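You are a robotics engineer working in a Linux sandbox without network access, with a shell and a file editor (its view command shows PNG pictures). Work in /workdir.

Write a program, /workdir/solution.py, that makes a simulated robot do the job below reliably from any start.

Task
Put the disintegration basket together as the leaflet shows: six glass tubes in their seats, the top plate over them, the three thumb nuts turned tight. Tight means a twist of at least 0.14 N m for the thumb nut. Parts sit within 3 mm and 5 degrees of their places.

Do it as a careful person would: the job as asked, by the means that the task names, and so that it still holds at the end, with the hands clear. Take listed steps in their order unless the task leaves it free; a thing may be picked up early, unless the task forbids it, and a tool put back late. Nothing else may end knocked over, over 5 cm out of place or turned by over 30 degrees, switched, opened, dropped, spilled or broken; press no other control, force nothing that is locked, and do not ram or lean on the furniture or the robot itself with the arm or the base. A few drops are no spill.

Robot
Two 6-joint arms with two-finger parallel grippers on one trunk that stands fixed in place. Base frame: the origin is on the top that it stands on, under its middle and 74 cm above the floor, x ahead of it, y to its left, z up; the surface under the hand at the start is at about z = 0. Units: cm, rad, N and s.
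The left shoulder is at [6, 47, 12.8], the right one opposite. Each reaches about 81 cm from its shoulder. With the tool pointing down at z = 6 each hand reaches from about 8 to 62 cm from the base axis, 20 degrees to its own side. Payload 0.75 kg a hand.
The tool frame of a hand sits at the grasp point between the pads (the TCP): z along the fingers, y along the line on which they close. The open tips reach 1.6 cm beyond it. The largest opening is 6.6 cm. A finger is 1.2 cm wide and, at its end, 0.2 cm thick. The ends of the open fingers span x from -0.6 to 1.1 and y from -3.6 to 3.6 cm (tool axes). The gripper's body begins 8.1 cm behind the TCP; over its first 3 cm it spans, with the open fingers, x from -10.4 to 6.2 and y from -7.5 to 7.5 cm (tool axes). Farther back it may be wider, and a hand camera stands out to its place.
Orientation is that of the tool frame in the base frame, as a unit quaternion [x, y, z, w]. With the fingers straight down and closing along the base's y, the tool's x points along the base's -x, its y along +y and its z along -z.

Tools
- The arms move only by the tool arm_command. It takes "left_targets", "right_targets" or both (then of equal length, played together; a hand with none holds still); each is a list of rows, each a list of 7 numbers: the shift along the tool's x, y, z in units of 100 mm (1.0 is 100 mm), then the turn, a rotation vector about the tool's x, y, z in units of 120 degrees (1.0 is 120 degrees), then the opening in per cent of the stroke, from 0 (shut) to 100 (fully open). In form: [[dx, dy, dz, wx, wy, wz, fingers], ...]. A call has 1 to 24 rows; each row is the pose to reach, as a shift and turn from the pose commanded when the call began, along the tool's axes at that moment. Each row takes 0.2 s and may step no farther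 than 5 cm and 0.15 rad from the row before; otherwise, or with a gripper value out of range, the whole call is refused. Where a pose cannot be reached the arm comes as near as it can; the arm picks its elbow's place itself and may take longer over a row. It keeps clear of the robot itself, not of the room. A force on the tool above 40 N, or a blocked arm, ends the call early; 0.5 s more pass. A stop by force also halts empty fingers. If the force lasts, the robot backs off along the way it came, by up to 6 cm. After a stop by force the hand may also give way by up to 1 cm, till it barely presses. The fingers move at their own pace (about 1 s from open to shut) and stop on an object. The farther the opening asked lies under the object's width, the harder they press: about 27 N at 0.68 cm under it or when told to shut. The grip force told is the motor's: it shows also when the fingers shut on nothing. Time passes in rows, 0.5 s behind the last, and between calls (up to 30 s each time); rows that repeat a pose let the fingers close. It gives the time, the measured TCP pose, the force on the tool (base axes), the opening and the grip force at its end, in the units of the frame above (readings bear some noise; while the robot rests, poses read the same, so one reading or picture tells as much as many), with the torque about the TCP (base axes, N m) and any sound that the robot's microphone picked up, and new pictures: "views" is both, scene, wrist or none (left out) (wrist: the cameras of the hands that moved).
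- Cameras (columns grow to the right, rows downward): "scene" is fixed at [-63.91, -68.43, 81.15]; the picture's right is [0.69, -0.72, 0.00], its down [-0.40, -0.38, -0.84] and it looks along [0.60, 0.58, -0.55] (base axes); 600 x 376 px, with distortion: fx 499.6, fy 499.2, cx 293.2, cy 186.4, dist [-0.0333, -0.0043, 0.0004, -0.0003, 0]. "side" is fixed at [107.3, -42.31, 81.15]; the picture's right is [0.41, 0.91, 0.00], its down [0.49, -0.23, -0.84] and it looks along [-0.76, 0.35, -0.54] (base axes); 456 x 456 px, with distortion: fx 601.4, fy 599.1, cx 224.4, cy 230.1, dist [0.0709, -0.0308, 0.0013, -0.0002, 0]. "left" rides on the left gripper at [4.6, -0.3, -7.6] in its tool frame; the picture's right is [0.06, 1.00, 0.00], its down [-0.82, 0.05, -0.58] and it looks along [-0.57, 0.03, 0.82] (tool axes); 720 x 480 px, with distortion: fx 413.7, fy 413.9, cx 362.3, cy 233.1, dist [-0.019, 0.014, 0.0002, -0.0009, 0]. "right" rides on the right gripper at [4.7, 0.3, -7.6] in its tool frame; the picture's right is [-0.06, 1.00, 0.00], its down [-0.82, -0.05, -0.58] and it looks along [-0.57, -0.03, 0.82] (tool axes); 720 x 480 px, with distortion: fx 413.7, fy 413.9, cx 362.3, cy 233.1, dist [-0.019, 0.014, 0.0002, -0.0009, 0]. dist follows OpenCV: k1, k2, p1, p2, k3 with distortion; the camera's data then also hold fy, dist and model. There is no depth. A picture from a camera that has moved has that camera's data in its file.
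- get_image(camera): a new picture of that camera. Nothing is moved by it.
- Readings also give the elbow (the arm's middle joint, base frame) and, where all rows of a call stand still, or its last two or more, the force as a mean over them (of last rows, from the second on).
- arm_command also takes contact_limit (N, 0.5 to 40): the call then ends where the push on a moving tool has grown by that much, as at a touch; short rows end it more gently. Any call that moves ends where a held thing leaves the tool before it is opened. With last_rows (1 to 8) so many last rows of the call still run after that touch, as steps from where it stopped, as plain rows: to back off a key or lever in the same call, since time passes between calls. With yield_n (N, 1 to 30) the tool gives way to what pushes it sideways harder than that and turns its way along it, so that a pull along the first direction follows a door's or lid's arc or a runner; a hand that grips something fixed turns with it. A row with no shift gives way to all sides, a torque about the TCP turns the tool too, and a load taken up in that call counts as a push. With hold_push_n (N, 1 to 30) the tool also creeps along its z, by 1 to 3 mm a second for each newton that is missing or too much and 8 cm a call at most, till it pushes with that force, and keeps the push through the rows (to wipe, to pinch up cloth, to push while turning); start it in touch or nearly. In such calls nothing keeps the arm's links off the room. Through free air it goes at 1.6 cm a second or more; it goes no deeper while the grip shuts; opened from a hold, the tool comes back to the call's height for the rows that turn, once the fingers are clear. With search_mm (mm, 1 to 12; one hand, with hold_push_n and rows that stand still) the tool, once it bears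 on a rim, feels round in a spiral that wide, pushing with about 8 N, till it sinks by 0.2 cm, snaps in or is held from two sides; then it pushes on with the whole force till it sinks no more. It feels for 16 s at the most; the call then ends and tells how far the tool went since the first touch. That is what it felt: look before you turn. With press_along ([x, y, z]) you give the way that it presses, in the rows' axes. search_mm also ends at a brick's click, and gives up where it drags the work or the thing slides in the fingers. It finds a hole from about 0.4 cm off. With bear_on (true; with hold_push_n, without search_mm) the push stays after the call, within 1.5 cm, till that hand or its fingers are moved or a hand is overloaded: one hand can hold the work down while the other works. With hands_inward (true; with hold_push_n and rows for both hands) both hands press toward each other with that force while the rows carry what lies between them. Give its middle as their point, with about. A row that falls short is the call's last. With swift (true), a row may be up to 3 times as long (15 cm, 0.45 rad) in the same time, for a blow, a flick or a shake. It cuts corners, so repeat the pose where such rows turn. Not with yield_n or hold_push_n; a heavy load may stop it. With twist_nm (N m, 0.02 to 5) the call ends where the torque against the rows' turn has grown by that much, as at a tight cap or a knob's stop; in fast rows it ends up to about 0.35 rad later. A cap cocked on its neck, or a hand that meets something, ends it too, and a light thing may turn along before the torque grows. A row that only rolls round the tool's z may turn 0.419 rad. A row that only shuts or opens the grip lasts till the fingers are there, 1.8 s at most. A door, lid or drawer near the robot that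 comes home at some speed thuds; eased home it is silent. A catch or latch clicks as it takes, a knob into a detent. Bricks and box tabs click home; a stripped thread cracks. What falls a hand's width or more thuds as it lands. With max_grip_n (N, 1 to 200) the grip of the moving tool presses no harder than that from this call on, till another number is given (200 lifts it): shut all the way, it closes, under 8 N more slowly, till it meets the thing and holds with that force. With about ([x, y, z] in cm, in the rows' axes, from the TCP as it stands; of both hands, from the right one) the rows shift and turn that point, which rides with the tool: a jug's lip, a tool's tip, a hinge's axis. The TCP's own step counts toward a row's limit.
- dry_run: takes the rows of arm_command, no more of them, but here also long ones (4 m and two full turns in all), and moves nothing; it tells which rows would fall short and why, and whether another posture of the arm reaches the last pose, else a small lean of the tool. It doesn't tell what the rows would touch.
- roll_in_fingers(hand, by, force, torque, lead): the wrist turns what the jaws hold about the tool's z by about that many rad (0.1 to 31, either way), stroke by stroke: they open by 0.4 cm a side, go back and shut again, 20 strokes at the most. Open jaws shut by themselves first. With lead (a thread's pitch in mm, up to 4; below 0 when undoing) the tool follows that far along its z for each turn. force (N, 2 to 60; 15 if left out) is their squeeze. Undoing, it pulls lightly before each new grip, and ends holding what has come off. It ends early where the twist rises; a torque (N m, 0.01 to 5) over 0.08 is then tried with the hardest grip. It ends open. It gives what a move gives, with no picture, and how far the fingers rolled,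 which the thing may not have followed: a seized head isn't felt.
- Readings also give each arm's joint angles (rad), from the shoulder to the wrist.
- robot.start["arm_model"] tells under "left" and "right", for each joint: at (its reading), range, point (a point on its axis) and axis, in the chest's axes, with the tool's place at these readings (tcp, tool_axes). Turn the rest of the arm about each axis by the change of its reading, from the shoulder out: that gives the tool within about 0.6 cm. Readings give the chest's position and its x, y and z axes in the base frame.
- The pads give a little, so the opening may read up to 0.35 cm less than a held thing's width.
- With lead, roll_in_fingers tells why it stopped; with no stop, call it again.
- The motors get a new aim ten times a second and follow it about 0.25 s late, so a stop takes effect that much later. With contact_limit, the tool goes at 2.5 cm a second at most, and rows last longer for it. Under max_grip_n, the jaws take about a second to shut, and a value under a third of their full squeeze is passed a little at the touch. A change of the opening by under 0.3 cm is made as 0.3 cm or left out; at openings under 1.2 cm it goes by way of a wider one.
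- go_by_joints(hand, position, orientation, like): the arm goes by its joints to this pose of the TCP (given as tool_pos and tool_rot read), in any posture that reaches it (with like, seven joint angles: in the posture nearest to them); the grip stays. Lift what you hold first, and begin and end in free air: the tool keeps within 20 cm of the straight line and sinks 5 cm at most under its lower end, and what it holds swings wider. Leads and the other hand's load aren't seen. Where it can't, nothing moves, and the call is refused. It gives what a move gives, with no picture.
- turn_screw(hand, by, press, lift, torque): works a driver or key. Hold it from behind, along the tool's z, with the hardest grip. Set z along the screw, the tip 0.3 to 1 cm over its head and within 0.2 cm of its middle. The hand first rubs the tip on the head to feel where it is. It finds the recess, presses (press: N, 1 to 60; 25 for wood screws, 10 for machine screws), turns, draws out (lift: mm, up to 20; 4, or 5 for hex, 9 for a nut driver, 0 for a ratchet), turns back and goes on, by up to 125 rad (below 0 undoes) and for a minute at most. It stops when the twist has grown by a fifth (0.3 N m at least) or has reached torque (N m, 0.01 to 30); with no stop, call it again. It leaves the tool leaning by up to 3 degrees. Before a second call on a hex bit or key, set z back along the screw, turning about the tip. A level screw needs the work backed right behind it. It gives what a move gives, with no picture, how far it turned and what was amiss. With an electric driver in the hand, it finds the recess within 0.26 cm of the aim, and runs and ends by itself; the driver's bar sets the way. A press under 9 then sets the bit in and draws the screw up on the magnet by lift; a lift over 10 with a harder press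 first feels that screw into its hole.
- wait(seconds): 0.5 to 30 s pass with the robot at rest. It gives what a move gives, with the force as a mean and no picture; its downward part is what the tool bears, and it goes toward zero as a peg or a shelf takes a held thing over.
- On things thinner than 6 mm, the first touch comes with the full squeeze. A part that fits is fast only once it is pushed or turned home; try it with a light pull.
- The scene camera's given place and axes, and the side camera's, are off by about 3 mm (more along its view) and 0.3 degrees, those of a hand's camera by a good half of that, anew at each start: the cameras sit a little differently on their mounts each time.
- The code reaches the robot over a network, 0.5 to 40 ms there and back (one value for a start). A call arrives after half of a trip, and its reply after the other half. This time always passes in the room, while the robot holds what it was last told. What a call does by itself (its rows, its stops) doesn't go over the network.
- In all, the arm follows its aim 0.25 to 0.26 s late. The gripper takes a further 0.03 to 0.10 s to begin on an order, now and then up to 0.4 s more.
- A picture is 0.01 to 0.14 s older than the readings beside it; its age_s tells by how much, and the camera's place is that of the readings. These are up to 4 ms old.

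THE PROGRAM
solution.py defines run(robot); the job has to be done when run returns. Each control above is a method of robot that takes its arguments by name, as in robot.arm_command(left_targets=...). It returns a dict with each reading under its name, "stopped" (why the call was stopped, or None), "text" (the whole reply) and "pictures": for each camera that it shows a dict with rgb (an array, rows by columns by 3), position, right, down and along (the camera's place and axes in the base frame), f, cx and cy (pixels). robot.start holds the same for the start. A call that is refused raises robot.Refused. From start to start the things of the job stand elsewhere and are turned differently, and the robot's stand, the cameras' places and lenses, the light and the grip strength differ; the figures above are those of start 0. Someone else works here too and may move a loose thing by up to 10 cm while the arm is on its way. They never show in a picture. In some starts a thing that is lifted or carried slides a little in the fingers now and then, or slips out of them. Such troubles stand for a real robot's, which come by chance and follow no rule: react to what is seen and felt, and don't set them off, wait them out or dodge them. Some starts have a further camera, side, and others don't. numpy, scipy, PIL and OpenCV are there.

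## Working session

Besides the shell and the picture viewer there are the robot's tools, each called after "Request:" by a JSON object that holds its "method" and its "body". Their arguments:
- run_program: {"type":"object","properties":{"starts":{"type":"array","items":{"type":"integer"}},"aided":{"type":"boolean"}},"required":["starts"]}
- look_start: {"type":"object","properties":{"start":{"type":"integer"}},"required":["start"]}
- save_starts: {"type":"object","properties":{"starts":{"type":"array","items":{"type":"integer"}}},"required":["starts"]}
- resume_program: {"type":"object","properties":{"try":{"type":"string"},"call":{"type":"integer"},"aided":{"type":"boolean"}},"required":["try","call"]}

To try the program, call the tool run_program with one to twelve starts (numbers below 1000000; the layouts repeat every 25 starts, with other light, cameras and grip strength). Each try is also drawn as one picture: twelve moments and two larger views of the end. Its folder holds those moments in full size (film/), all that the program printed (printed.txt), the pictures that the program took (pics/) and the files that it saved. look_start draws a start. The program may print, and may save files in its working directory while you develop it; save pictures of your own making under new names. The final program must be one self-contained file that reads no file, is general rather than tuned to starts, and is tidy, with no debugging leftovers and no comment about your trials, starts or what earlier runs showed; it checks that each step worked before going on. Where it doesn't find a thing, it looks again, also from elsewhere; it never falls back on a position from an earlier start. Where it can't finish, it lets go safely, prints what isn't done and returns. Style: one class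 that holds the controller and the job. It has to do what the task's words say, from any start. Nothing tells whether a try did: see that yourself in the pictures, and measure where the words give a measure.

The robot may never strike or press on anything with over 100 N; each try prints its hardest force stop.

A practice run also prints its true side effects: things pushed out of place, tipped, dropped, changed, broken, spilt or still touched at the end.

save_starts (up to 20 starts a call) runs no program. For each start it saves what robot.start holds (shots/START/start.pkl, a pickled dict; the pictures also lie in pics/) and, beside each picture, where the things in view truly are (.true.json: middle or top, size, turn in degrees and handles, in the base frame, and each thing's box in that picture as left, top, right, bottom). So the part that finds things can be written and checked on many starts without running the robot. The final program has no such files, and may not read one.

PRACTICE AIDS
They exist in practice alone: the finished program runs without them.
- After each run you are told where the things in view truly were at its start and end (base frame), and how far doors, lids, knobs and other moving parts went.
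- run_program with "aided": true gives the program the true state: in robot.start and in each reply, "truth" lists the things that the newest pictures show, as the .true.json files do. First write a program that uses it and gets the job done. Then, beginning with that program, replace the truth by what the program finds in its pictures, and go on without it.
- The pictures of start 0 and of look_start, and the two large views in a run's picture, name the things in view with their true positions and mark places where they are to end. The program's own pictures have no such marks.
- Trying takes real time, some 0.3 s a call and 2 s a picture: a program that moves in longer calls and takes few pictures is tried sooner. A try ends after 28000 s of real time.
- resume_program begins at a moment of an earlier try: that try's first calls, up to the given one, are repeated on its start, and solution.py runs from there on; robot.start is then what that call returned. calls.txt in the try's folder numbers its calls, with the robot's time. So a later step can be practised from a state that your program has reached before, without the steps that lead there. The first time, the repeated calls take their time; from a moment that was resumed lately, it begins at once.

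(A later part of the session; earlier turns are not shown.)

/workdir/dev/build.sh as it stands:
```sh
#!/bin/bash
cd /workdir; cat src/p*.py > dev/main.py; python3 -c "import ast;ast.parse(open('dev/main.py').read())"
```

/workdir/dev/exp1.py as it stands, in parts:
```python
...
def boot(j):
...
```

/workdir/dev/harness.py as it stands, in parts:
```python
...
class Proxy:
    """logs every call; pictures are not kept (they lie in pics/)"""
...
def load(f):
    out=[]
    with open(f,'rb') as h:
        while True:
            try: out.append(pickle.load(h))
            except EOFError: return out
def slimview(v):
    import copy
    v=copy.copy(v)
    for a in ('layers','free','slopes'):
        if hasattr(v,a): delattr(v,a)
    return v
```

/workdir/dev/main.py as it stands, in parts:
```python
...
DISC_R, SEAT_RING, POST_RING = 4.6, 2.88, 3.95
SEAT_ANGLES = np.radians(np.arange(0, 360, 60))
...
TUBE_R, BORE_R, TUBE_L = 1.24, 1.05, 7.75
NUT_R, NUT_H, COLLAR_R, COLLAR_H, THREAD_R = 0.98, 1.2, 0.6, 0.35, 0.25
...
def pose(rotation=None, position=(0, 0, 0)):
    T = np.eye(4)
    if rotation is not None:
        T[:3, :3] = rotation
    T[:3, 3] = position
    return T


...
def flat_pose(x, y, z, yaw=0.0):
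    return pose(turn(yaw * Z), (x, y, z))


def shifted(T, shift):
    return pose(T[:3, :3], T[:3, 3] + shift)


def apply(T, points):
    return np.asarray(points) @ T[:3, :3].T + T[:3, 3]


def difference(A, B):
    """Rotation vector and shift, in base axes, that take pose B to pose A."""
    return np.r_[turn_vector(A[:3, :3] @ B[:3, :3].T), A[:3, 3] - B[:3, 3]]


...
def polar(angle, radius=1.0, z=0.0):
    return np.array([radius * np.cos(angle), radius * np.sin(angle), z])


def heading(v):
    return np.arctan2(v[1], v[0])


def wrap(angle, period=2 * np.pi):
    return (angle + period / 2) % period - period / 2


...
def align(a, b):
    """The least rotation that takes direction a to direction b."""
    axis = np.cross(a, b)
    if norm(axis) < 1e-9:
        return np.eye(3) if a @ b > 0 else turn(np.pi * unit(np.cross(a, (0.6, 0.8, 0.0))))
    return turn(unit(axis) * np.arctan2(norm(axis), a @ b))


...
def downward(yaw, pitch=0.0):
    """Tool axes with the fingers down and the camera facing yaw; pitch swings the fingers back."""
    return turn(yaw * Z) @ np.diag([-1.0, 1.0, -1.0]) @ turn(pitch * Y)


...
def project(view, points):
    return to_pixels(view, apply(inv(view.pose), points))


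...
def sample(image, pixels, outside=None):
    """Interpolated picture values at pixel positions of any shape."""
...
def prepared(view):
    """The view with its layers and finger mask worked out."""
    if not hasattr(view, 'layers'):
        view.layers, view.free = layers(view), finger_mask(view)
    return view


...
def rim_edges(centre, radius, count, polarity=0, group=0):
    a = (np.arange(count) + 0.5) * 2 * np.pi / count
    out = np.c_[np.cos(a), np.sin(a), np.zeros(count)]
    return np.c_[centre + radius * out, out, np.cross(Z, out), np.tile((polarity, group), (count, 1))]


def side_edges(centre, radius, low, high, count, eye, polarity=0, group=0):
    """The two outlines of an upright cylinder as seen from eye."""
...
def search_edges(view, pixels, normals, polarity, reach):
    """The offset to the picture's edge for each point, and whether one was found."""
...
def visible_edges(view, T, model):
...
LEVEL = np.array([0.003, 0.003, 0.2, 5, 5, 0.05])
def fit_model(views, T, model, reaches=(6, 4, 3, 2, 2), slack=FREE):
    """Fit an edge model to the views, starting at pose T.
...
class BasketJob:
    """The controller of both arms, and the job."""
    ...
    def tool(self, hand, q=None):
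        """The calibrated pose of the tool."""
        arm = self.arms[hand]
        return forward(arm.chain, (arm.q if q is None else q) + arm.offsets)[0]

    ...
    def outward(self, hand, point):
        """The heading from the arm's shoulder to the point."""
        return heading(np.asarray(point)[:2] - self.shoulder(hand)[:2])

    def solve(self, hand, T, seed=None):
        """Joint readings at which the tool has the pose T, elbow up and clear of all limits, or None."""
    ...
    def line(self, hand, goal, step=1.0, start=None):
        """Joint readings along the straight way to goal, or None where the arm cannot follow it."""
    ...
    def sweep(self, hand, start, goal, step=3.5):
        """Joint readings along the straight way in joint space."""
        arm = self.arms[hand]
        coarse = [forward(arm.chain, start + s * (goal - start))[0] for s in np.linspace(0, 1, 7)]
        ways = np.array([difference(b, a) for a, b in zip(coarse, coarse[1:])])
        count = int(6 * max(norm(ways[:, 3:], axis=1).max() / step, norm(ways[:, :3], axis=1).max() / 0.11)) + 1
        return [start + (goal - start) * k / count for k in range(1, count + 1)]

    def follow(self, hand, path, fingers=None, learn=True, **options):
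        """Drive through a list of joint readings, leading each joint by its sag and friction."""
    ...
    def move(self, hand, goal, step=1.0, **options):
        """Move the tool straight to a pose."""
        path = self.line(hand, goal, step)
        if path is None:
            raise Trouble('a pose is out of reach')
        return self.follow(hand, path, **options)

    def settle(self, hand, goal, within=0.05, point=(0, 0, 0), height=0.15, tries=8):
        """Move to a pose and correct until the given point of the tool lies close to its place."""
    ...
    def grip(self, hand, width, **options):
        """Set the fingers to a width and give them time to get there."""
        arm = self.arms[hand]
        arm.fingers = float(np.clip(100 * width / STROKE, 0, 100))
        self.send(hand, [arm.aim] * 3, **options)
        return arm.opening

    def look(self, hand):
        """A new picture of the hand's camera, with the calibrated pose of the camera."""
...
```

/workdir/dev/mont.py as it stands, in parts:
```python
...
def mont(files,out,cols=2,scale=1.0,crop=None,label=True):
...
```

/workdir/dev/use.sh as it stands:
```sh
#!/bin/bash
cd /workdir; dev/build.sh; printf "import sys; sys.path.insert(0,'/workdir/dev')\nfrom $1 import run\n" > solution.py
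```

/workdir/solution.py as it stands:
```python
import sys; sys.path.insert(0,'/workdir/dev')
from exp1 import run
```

View /workdir/v/a.png

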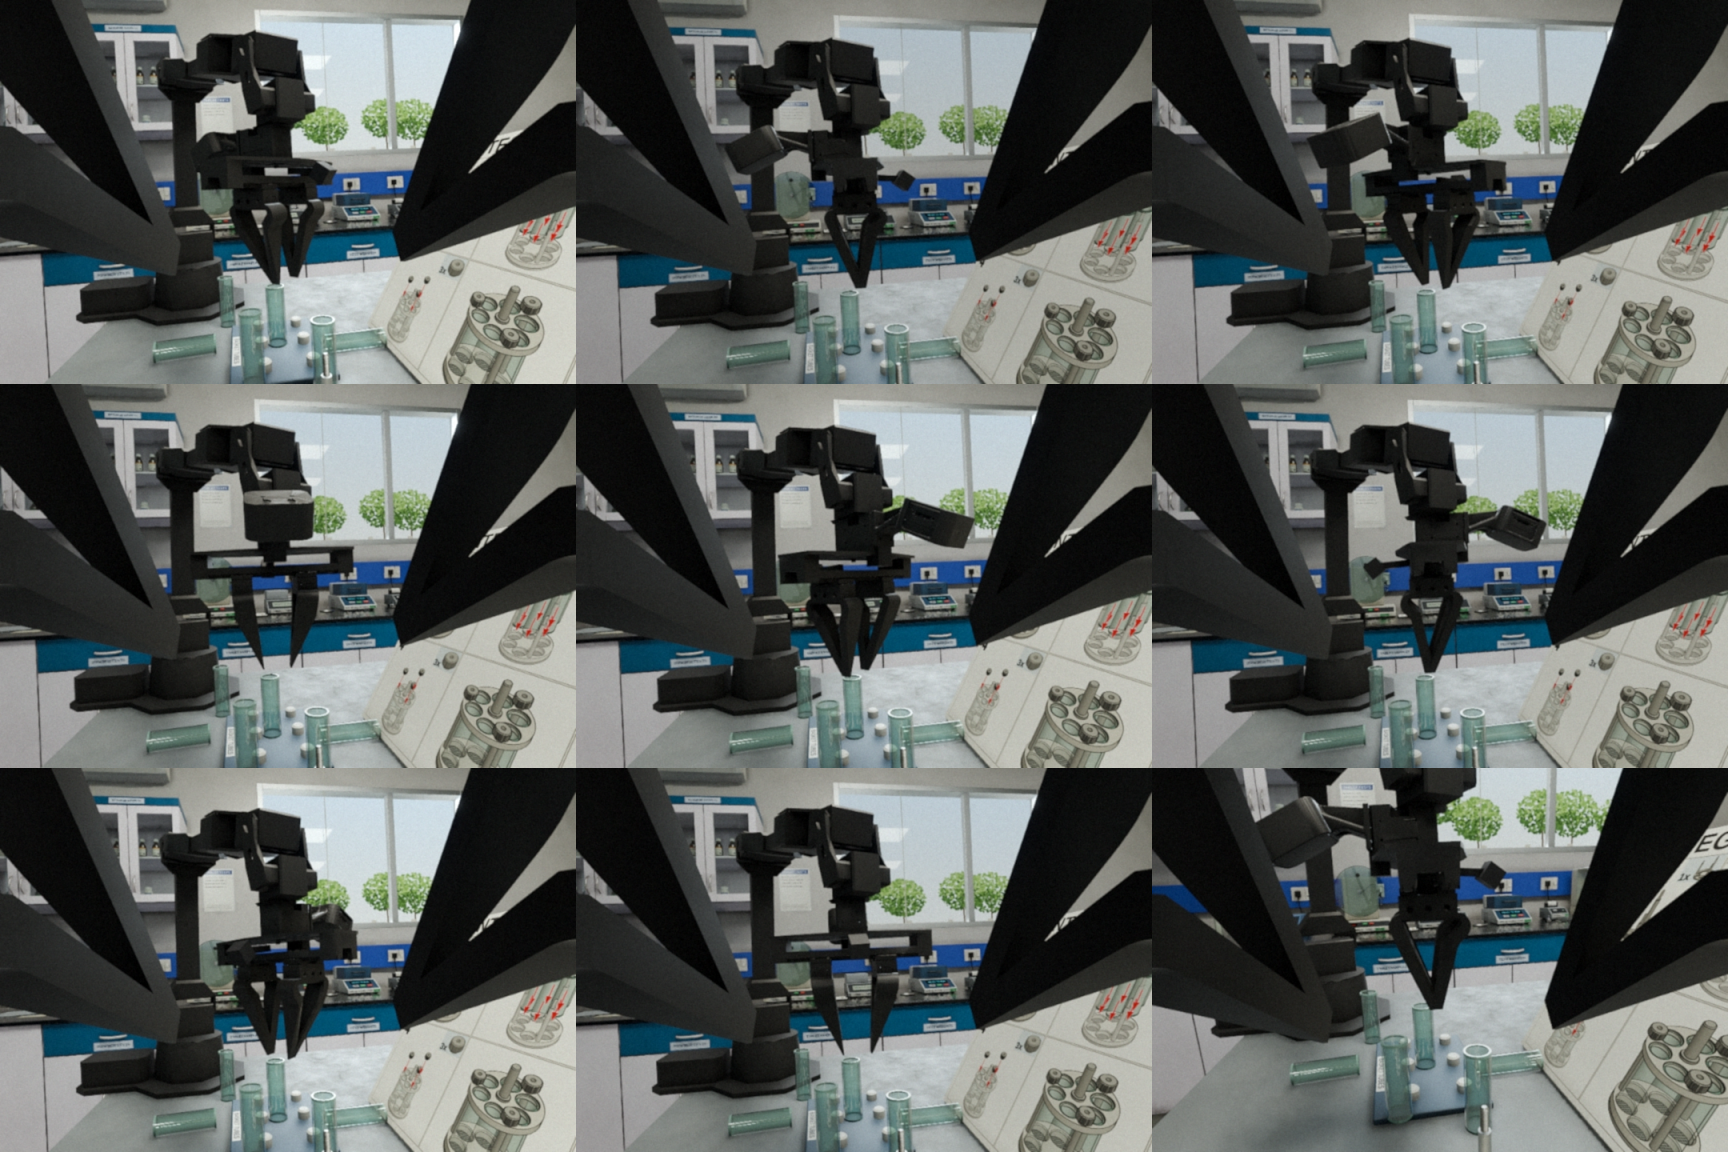

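```bash
cd /workdir; cat > /tmp/a.py <<'E'
import sys,pickle; sys.path.insert(0,'dev')
from main import *; from mont import mont
V=pickle.load(open('runs/008_start18/views.pkl','rb'))
ims=[]
def rect(v,ax,off,lo,hi,z0=-17,z1=3,s=36):
    a,z=np.meshgrid(np.arange(lo,hi,1/s),np.arange(z0,z1,1/s)); P=np.zeros(a.shape+(3,)); P[...,ax]=a; P[...,1-ax]=off; P[...,2]=z
    im=sample(v.rgb,project(v,apply(v.other,P)))[:,:,::-1]; im=(255*(im/255.)**.55).astype(np.uint8).copy()
    for k in range(lo,hi):
        cv2.line(im,((k-lo)*s,0),((k-lo)*s,im.shape[0]),(0,0,255) if k==0 else (0,200,200) if k%2==0 else (120,160,160),1); cv2.putText(im,str(k),((k-lo)*s+2,12),0,.4,(0,0,255))
    for k in range(z0,z1):
        cv2.line(im,(0,(k-z0)*s),(im.shape[1],(k-z0)*s),(0,0,255) if k==0 else (0,200,200) if k%2==0 else (120,160,160),1); cv2.putText(im,str(k),(2,(k-z0)*s+12),0,.4,(0,0,255))
    return im
for i,v in enumerate(V): print(i,(inv(v.other)@v.pose)[:3,3].round(1),v.oo,end=';')
mont([rect(V[2],0,0,-13,8),rect(V[10],0,0,-13,8),rect(V[6],1,0,-9,9),rect(V[15],1,0,-9,9)],'v/a.png',2)
E
python3 /tmp/a.py
```

```text
0 [21.1 23.9 -6.8] 2.54;1 [16.8 19.1 -7.7] 2.54;2 [-1.5 32.1 -6.8] 2.54;3 [-1.3 25.6 -7.1] 2.54;4 [-23.8  21.2  -7.1] 2.54;5 [-19.1  16.8  -7.4] 2.54;6 [-32.3  -1.8  -6.9] 2.54;7 [-25.5  -1.8  -7.4] 2.54;8 [-21.2 -23.9  -7.4] 2.54;9 [-16.8 -19.   -7.7] 2.54;10 [  2.1 -32.1  -6.6] 2.54;11 [  1.8 -25.6  -7. ] 2.54;12 [ 24.1 -21.3  -7.1] 2.54;13 [ 19.  -16.9  -7.5] 2.54;14 [32.1  1.6 -6.9] 2.54;15 [25.5  1.3 -7.2] 2.54;
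```

View /workdir/v/a.png

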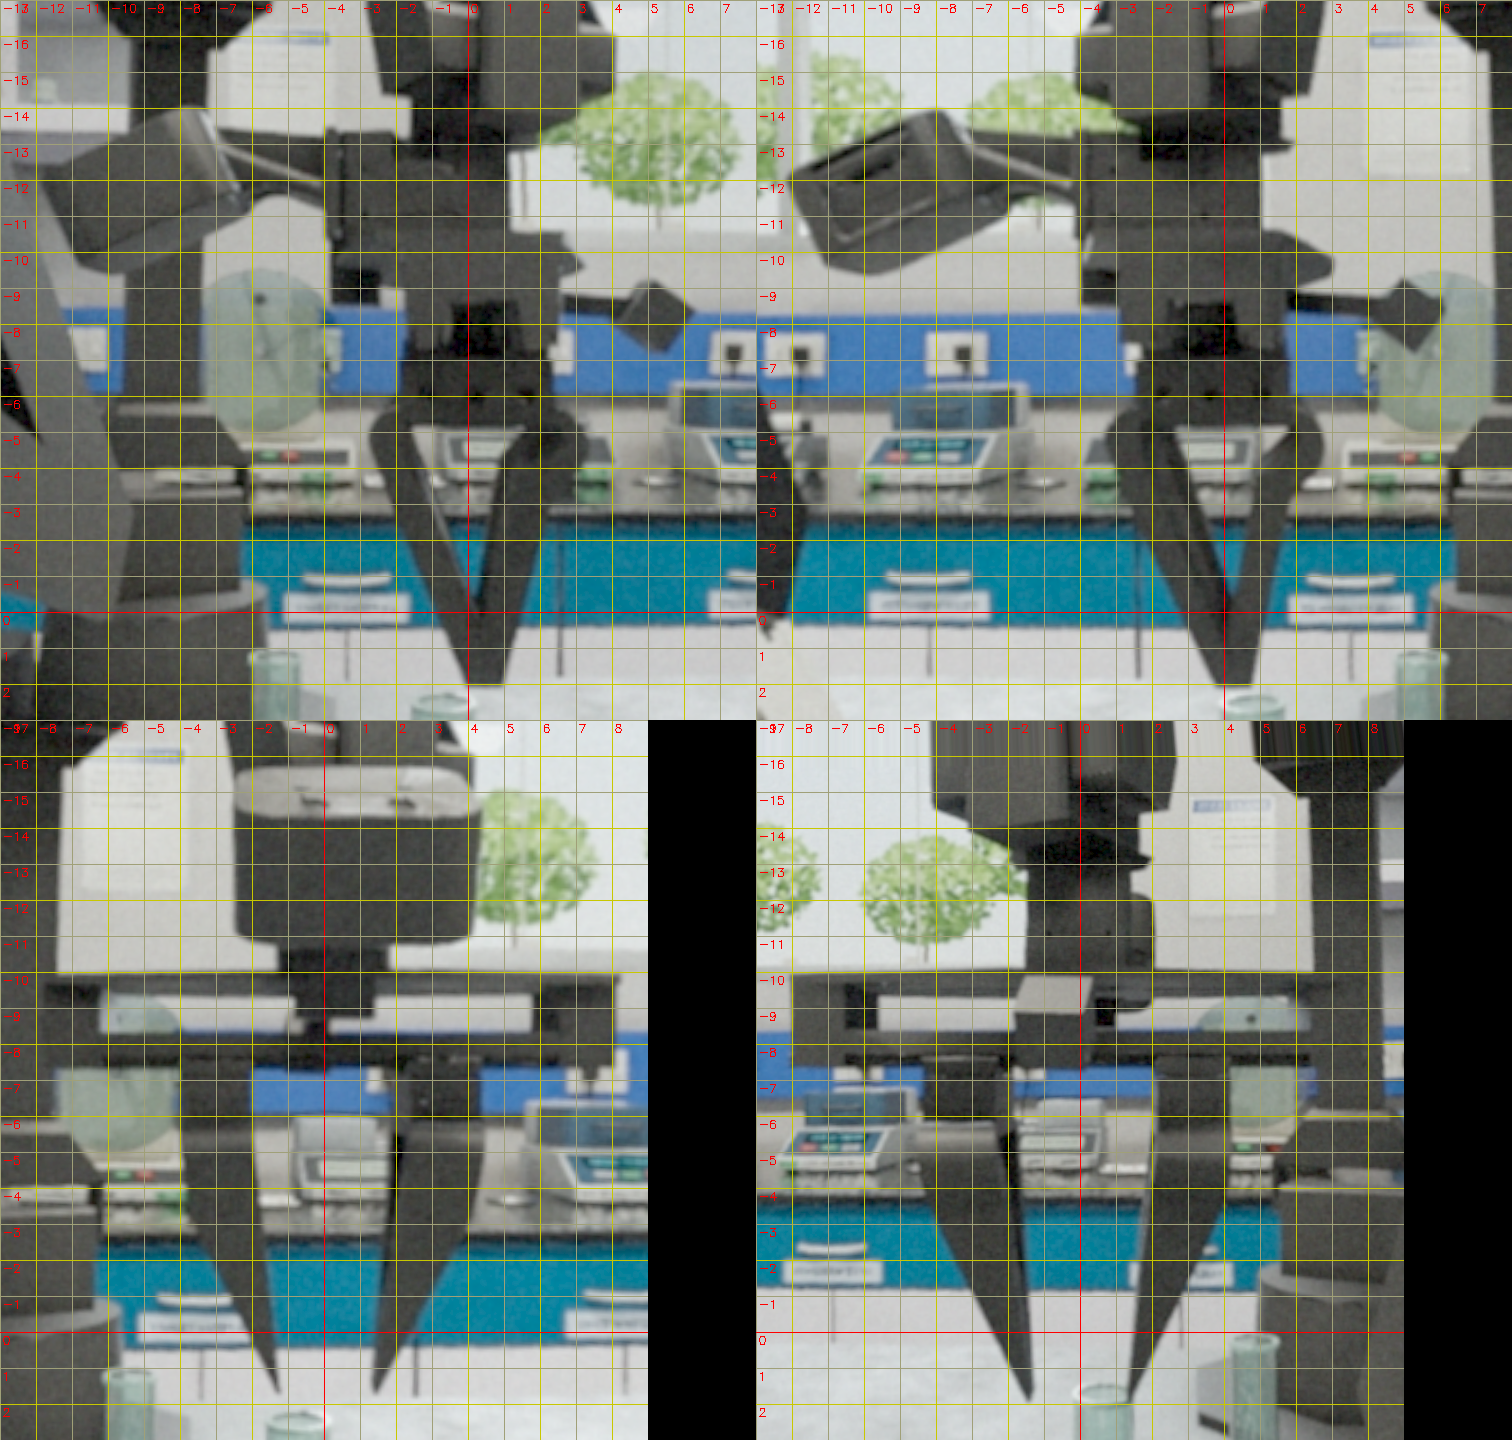

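```bash
cd /workdir
cat > src/p1z_hand.py <<'E'

# One finger as the corners of its hull in tool axes, its pad at y = 0.
FINGER_SECTIONS = ((1.75, -0.15, 0.95, 0.0, 0.15), (0.0, -0.7, 1.4, 0.1, 0.85), (-4.0, -2.8, 2.6, 0.45, 2.7),
                   (-5.5, -2.9, 2.8, 0.6, 2.8), (-7.5, -2.1, 2.1, 0.6, 2.8))
FINGER_SHAPE = np.array([(x, y, z) for z, x0, x1, y0, y1 in FINGER_SECTIONS for x in (x0, x1) for y in (y0, y1)])
E
cat > src/p3_parts.py <<'E'

def tube_edges(eye):
    """Groups: 0 and 1 the outer and inner edge of the end that faces the eye, 2 sides, 3 the other end."""
    near, far = (TUBE_L, 0.0) if eye[2] > TUBE_L / 2 else (0.0, TUBE_L)
    rims = [rim_edges(near * Z, TUBE_R, 36, 0, 0), rim_edges(near * Z, BORE_R, 36, 0, 1), rim_edges(far * Z, TUBE_R, 36, 0, 3)]
    rims[2] = rims[2][(rims[2][:, 3:6] * (eye - rims[2][:, :3])).sum(1) > 0]
    return np.vstack(rims + [side_edges(0 * Z, TUBE_R, 0.4, TUBE_L - 0.4, 16, eye, 0, 2)])


def nut_edges(eye):
    """Groups: 0 the rim of the top face, 1 the threaded hole."""
    return np.vstack([rim_edges(NUT_H * Z, NUT_R - 0.08, 36, 0, 0), rim_edges(NUT_H * Z, THREAD_R, 16, 1, 1)])

E
cat >> dev/harness.py <<'E'
def save(j,R,tag,**extra):
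    d={k:v for k,v in j.__dict__.items() if k!='robot'}
    pickle.dump((d,extra),open(f'ck_{tag}.pkl','wb')); print('checkpoint',tag,'call',R.n)
def restore(cls,R,path):
    j=cls.__new__(cls); d,extra=pickle.load(open(path,'rb')); j.__dict__.update(d); j.robot=R
    return j,extra
def overlay(v,T,model,im=None):
    import main,cv2
    im=v.rgb[:,:,::-1].copy() if im is None else im
    M,E,px,n=main.visible_edges(main.prepared(v),T,model)
    if len(E):
        off,ok=main.search_edges(v,px,n,E[:,9],2)
        for p,g in zip(px,ok&(abs(off)<1)): im[int(round(p[1])),int(round(p[0]))]=(0,255,0) if g else (0,0,255)
    return im
E
cat > dev/exp2.py <<'E'
from exp1 import *
def truth(R,name): return [t for t in R.start['truth'] if t['name']==name]
def goto(j,h,T): return j.follow(h,j.sweep(h,j.arms[h].q,j.solve(h,T)))
def st(j,h,tag,goal=None):
    a=j.arms[h]; print(tag,'tcp',j.tool(h)[:3,3],'err',difference(j.tool(h),goal)*[57,57,57,10,10,10] if goal is not None else '','F',a.force,'M',a.torque,'open',a.opening)
def best_yaw(j,h,p,yaw):
    o=j.outward(h,p); return o+wrap(yaw-o,np.pi)
def run(robot):
    R=Proxy(robot); j=BasketJob(R); boot(j); save(j,R,'boot'); h='left'; V=[]
    tubes=[t for t in truth(R,'basket tube') if t['tilt']==0]
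    for k,t in enumerate(tubes):
        c=np.array(t['centre']); base=c-Z*3.9; depth=(1.5,2.0,1.5,1.0)[k]
        yaw=j.outward(h,c); top=base+TUBE_L*Z
        G=pose(downward(yaw),top); G=G@pose(None,(-0.4,0,depth-1.7))
        j.arms[h].fingers=60
        goto(j,h,shifted(G,7*Z)); j.move(h,shifted(G,(depth+1.5)*Z)); v=j.look(h)
        f=fit_model([v],flat_pose(*base),tube_edges,(10,6,4,2,2),LEVEL); print('tube',base,f.pose[:3,3],f.score,f.groups); v.fit=('tube',f.pose); V.append(v)
        G=pose(downward(yaw),f.pose[:3,3]+TUBE_L*Z)@pose(None,(-0.4,0,depth-1.7))
        j.settle(h,G,0.08); st(j,h,'at grasp',G); j.grip(h,0); st(j,h,'gripped',G)
        held=inv(j.tool(h))@f.pose
        v=j.look(h); g=fit_model([v],v.tool@held,tube_edges,(6,4,2,2)); v.fit=('tube',g.pose); V.append(v)
        j.move(h,shifted(G,10*Z),2.0)
        v=j.look(h); g=fit_model([v],v.tool@held,tube_edges,(8,6,4,2,2)); v.fit=('tube',g.pose); V.append(v)
        held=inv(v.tool)@g.pose; print('held',held[:3,3],held[:3,2],g.score,g.groups)
        a=SEAT_ANGLES[k]; seat=apply(j.frame,polar(a,SEAT_RING)); yaw=best_yaw(j,h,seat,heading(j.frame[:3,0])+a+np.pi/2)
        Rg=downward(yaw); Rg=align(Rg@held[:3,2],Z)@Rg
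        P=lambda z: pose(Rg,seat+z*Z-Rg@held[:3,3])
        goto(j,h,P(10.0)); v=j.look(h)
        f=fit_model([v],j.frame,frame_edges,(6,4,2,2),LEVEL); print('frame',f.pose[:3,3],f.score); seat=apply(f.pose,polar(a,SEAT_RING)); v.fit=('frame',f.pose); V.append(v)
        j.move(h,P(1.5)); st(j,h,'low',P(1.5)); n=R.n; j.settle(h,P(1.3),0.04,held[:3,3]); print('settle calls',R.n-n); st(j,h,'settled',P(1.3))
        v=j.look(h); g=fit_model([v],v.tool@held,tube_edges,(4,2,2)); v.fit=('tube',g.pose); V.append(v); print('held',(inv(v.tool)@g.pose)[:3,3])
        for z in (0.6,0.2,-0.2,-0.6):
            j.move(h,P(z),0.2,learn=False); st(j,h,f'z{z}',P(z))
        v=j.look(h); g=fit_model([v],v.tool@held,tube_edges,(4,2,2)); v.fit=('tube',g.pose); V.append(v); print('in seat',apply(inv(j.frame),g.pose[:3,3]),polar(a,SEAT_RING),(inv(v.tool)@g.pose)[:3,3])
        j.grip(h,3.2); st(j,h,'open'); j.move(h,shifted(j.tool(h),6*Z))
        v=j.look(h); g=fit_model([v],flat_pose(*seat[:2],0.4),tube_edges,(4,2,2),[.05,.05,.1,1,1,1]); v.fit=('tube',g.pose); V.append(v); print('left',apply(inv(j.frame),g.pose[:3,3]),g.pose[:3,2],g.score)
    goto(j,h,pose(downward(-1.0),(19,27,24)))
    save(j,R,'tubes'); pickle.dump([slimview(v) for v in V],open('views.pkl','wb'))
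E
dev/use.sh exp2
```

```text
(no output)
```

Request:
{"method": "run_program", "body": {"starts": [18], "aided": true}}

```text
start 18: the program ran to its end; ended at 170 s after 137 calls; force stops 0; side effects: none; picture: runs/009_start18/film.png
truly, at the start (base frame, cm): basket frame middle [20.6, -0.5, 4.6], turned -14.0 degrees; basket tube middle [13.4, 34.4, 3.9], turned 34.0 degrees; basket tube middle [20.2, 24.0, 4.7], turned -152.0 degrees; basket tube middle [16.6, 15.2, 4.7], turned -173.0 degrees; basket tube middle [29.9, 21.3, 1.2], turned -90.0 degrees; basket tube middle [8.2, 24.9, 1.3], turned -86.0 degrees; basket tube middle [23.8, 13.0, 3.9], turned -53.0 degrees; basket top plate middle [23.0, -19.0, 3.2], turned 58.0 degrees; thumb nut middle [10.1, -31.0, 0.6], turned -5.0 degrees; thumb nut middle [21.6, -36.5, 0.6], turned 63.0 degrees; thumb nut middle [23.8, -30.4, 1.4], turned -140.0 degrees; basket leaflet middle [43.0, 6.1, 13.3], turned -92.0 degrees; basket tube holder middle [20.0, 23.5, 1.0], turned -90.0 degrees; top plate holder middle [21.2, -24.7, 0.4], turned -88.0 degrees
truly, at the end (base frame, cm): basket frame middle [20.7, -0.7, 4.6], turned -13.0 degrees; basket tube middle [19.9, 2.0, 4.3], turned 110.0 degrees; basket tube middle [17.9, -0.1, 4.3], turned 160.0 degrees; basket tube middle [18.7, -2.9, 4.3], turned -148.0 degrees; basket tube middle [29.9, 21.3, 1.2], turned -90.0 degrees; basket tube middle [8.2, 24.9, 1.3], turned -86.0 degrees; basket tube middle [21.5, -3.5, 4.3], turned 26.0 degrees; basket top plate middle [23.0, -19.0, 3.2], turned 58.0 degrees; thumb nut middle [10.1, -31.0, 0.6], turned -5.0 degrees; thumb nut middle [21.6, -36.5, 0.6], turned 63.0 degrees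; thumb nut middle [23.8, -30.4, 1.4], turned -140.0 degrees; top plate holder middle [21.2, -24.7, 0.4], turned -88.0 degrees; basket tube holder middle [20.0, 23.5, 1.0], turned -90.0 degrees; basket leaflet middle [43.0, 6.1, 13.3], turned -92.0 degrees
9.04 -3.1   9.09] err [ 0.    0.01 -0.07  0.22  0.34 -0.63] F [-4.  13.9 -2.5] M [-0.2  -0.18 -0.03] open 2.34
held [ 0.47 -0.08  7.82]
z0.6 tcp [18.96 -3.14  8.49] err [ 0.47  0.13  0.11 -0.61 -0.02  0.42] F [ 0.1 -0.8  3.1] M [0.24 0.2  0.02] open 2.34
z0.2 tcp [18.99 -3.17  8.15] err [ 0.13  0.27  0.1  -0.23 -0.3   1.01] F [  6.2 -21.4   1.2] M [0.38 0.04 0.02] open 2.34
z-0.2 tcp [19.04 -3.22  8.15] err [-0.32  0.15  0.01  0.24 -0.81  5.04] F [  6.1 -19.7   2.2] M [ 0.33  0.27 -0.03] open 2.34
z-0.6 tcp [19.09 -3.31  8.13] err [-0.5  -0.21 -0.03  0.74 -1.72  8.79] F [ 2.1 -4.7 14.6] M [ 0.43  0.13 -0.01] open 2.34
in seat [-2.06  2.47  0.26] [-1.44  2.49  0.  ] [ 0.38 -0.14  7.88]
open tcp [19.09 -3.32  8.13] err  F [ 1.4 -4.6  2.2] M [0.31 0.04 0.01] open 3.23
left [-1.72  2.52  0.28] [ 0.01 -0.02  1.  ] 0.8305084745762712
tube [23.8 13.   0. ] [23.93 12.84 -0.06] 0.8403361344537815 {0: np.float64(0.9722222222222222), 1: np.float64(0.75), 2: np.float64(0.71875), 3: np.float64(1.0)}
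at grasp tcp [24.1  12.47  8.46] err [-0.28  0.03 -0.04 -0.11 -0.24  0.71] F [ 0.3 -2.8  5.3] M [ 0.29  0.1  -0.03] open 3.93
gripped tcp [24.11 12.45  8.42] err [-0.38 -0.02 -0.16 -0.03 -0.43  0.32] F [ 0.7 -2.1  7. ] M [0.26 0.2  0.01] open 2.34
held [0.52 0.   8.47] [-0.02 -0.   -1.  ] 0.5568181818181818 {0: np.float64(0.3181818181818182), 1: np.float64(0.46153846153846156), 2: np.float64(0.68), 3: np.float64(0.8666666666666667)}
frame [20.58 -0.74  0.  ] 0.2422907488986784
low tcp [21.94 -3.58 10.21] err [-0.26  0.08  0.25  1.19 -2.38  2.3 ] F [ 0.8 -3.3  6.3] M [ 0.28  0.15 -0.02] open 2.34
settle calls 8
settled tcp [21.83 -3.31  9.85] err [-0.06  0.15  0.11  0.13  0.36  0.73] F [ 1.8 -6.8 -5.1] M [0.07 0.16 0.05] open 2.34
held [ 0.51 -0.06  8.47]
z0.6 tcp [21.92 -3.42  9.35] err [-0.47 -0.3  -0.12  1.06 -0.75  2.69] F [ 1.3 -4.3  5.6] M [0.21 0.14 0.02] open 2.34
z0.2 tcp [21.86 -3.41  9.03] err [-0.37 -0.38 -0.02  0.46 -0.7   3.55] F [ 1.1 -3.4  5.2] M [ 0.17  0.13 -0.02] open 2.34
z-0.2 tcp [21.91 -3.42  8.8 ] err [-0.29 -0.38 -0.33  0.92 -0.73  5.19] F [  3.3 -11.   12.1] M [ 0.44  0.27 -0.02] open 2.34
z-0.6 tcp [22.02 -3.44  8.78] err [-0.78 -0.53 -0.23  2.02 -0.96  9.02] F [  4.2 -10.7  14.6] M [ 0.4   0.35 -0.07] open 2.34
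in seat [-3.23 -0.1   0.24] [-2.88  0.    0.  ] [0.54 0.01 8.53]
open tcp [22.02 -3.47  8.78] err  F [ 1.9 -3.2 -0.3] M [ 0.29  0.   -0.02] open 3.23
left [-3.03  0.04  0.32] [-0.    0.01  1.  ] 0.3949579831932773
checkpoint tubes call 137
```

```bash
cd /workdir && ls -la . src dev runs | head -100 && wc -l src/*.py dev/*.py
```

```text
.:
total 44
drwxr-xr-x  9 agent agent 4096 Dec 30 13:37 .
drwxr-xr-x 22 root  root  4096 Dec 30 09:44 ..
drwxr-xr-x  3 agent agent 4096 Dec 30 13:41 dev
drwxr-xr-x  2 agent agent 4096 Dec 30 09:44 pics
drwxr-xr-x 12 agent agent 4096 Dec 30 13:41 runs
drwxr-xr-x 27 agent agent 4096 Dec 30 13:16 shots
-rw-r--r--  1 agent agent   67 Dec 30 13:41 solution.py
drwxr-xr-x  2 agent agent 4096 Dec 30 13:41 src
drwxr-xr-x  3 agent agent 4096 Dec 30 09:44 start0
drwxr-xr-x  2 agent agent 4096 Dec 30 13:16 v

dev:
total 80
drwxr-xr-x 3 agent agent  4096 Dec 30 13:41 .
drwxr-xr-x 9 agent agent  4096 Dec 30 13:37 ..
drwxr-xr-x 2 agent agent  4096 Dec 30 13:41 __pycache__
-rwxr-xr-x 1 agent agent   116 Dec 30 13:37 build.sh
-rw-r--r-- 1 agent agent  2583 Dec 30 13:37 exp1.py
-rw-r--r-- 1 agent agent  3074 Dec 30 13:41 exp2.py
-rw-r--r-- 1 agent agent  1914 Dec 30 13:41 harness.py
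-rw-r--r-- 1 agent agent  1184 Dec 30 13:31 kin.py
-rw-r--r-- 1 agent agent 32673 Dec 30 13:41 main.py
-rw-r--r-- 1 agent agent   808 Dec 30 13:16 mont.py
-rw-r--r-- 1 agent agent  6204 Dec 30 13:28 tk.py
-rwxr-xr-x 1 agent agent   130 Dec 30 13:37 use.sh

runs:
total 48
drwxr-xr-x 12 agent agent 4096 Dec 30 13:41 .
drwxr-xr-x  9 agent agent 4096 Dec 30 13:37 ..
drwxr-xr-x  3 agent agent 4096 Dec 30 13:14 002_start1
drwxr-xr-x  4 agent agent 4096 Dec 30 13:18 004_start0
drwxr-xr-x  4 agent agent 4096 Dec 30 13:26 005_start13
drwxr-xr-x  4 agent agent 4096 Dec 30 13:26 005_start18
drwxr-xr-x  4 agent agent 4096 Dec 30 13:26 005_start2
drwxr-xr-x  4 agent agent 4096 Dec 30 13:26 005_start3
drwxr-xr-x  4 agent agent 4096 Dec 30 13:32 006_start3
drwxr-xr-x  4 agent agent 4096 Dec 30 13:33 007_start3
drwxr-xr-x  4 agent agent 4096 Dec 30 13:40 008_start18
drwxr-xr-x  4 agent agent 4096 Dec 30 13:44 009_start18

src:
total 52
drwxr-xr-x 2 agent agent  4096 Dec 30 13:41 .
drwxr-xr-x 9 agent agent  4096 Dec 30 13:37 ..
-rw-r--r-- 1 agent agent  5554 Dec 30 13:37 p1_geometry.py
-rw-r--r-- 1 agent agent   374 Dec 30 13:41 p1z_hand.py
-rw-r--r-- 1 agent agent 14217 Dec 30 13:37 p2_vision.py
-rw-r--r-- 1 agent agent   698 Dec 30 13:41 p3_parts.py
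-rw-r--r-- 1 agent agent 11830 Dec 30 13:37 p5_control.py
  167 src/p1_geometry.py
    5 src/p1z_hand.py
  288 src/p2_vision.py
   13 src/p3_parts.py
  242 src/p5_control.py
   42 dev/exp1.py
   38 dev/exp2.py
   47 dev/harness.py
   24 dev/kin.py
  715 dev/main.py
   16 dev/mont.py
  111 dev/tk.py
 1708 total
```

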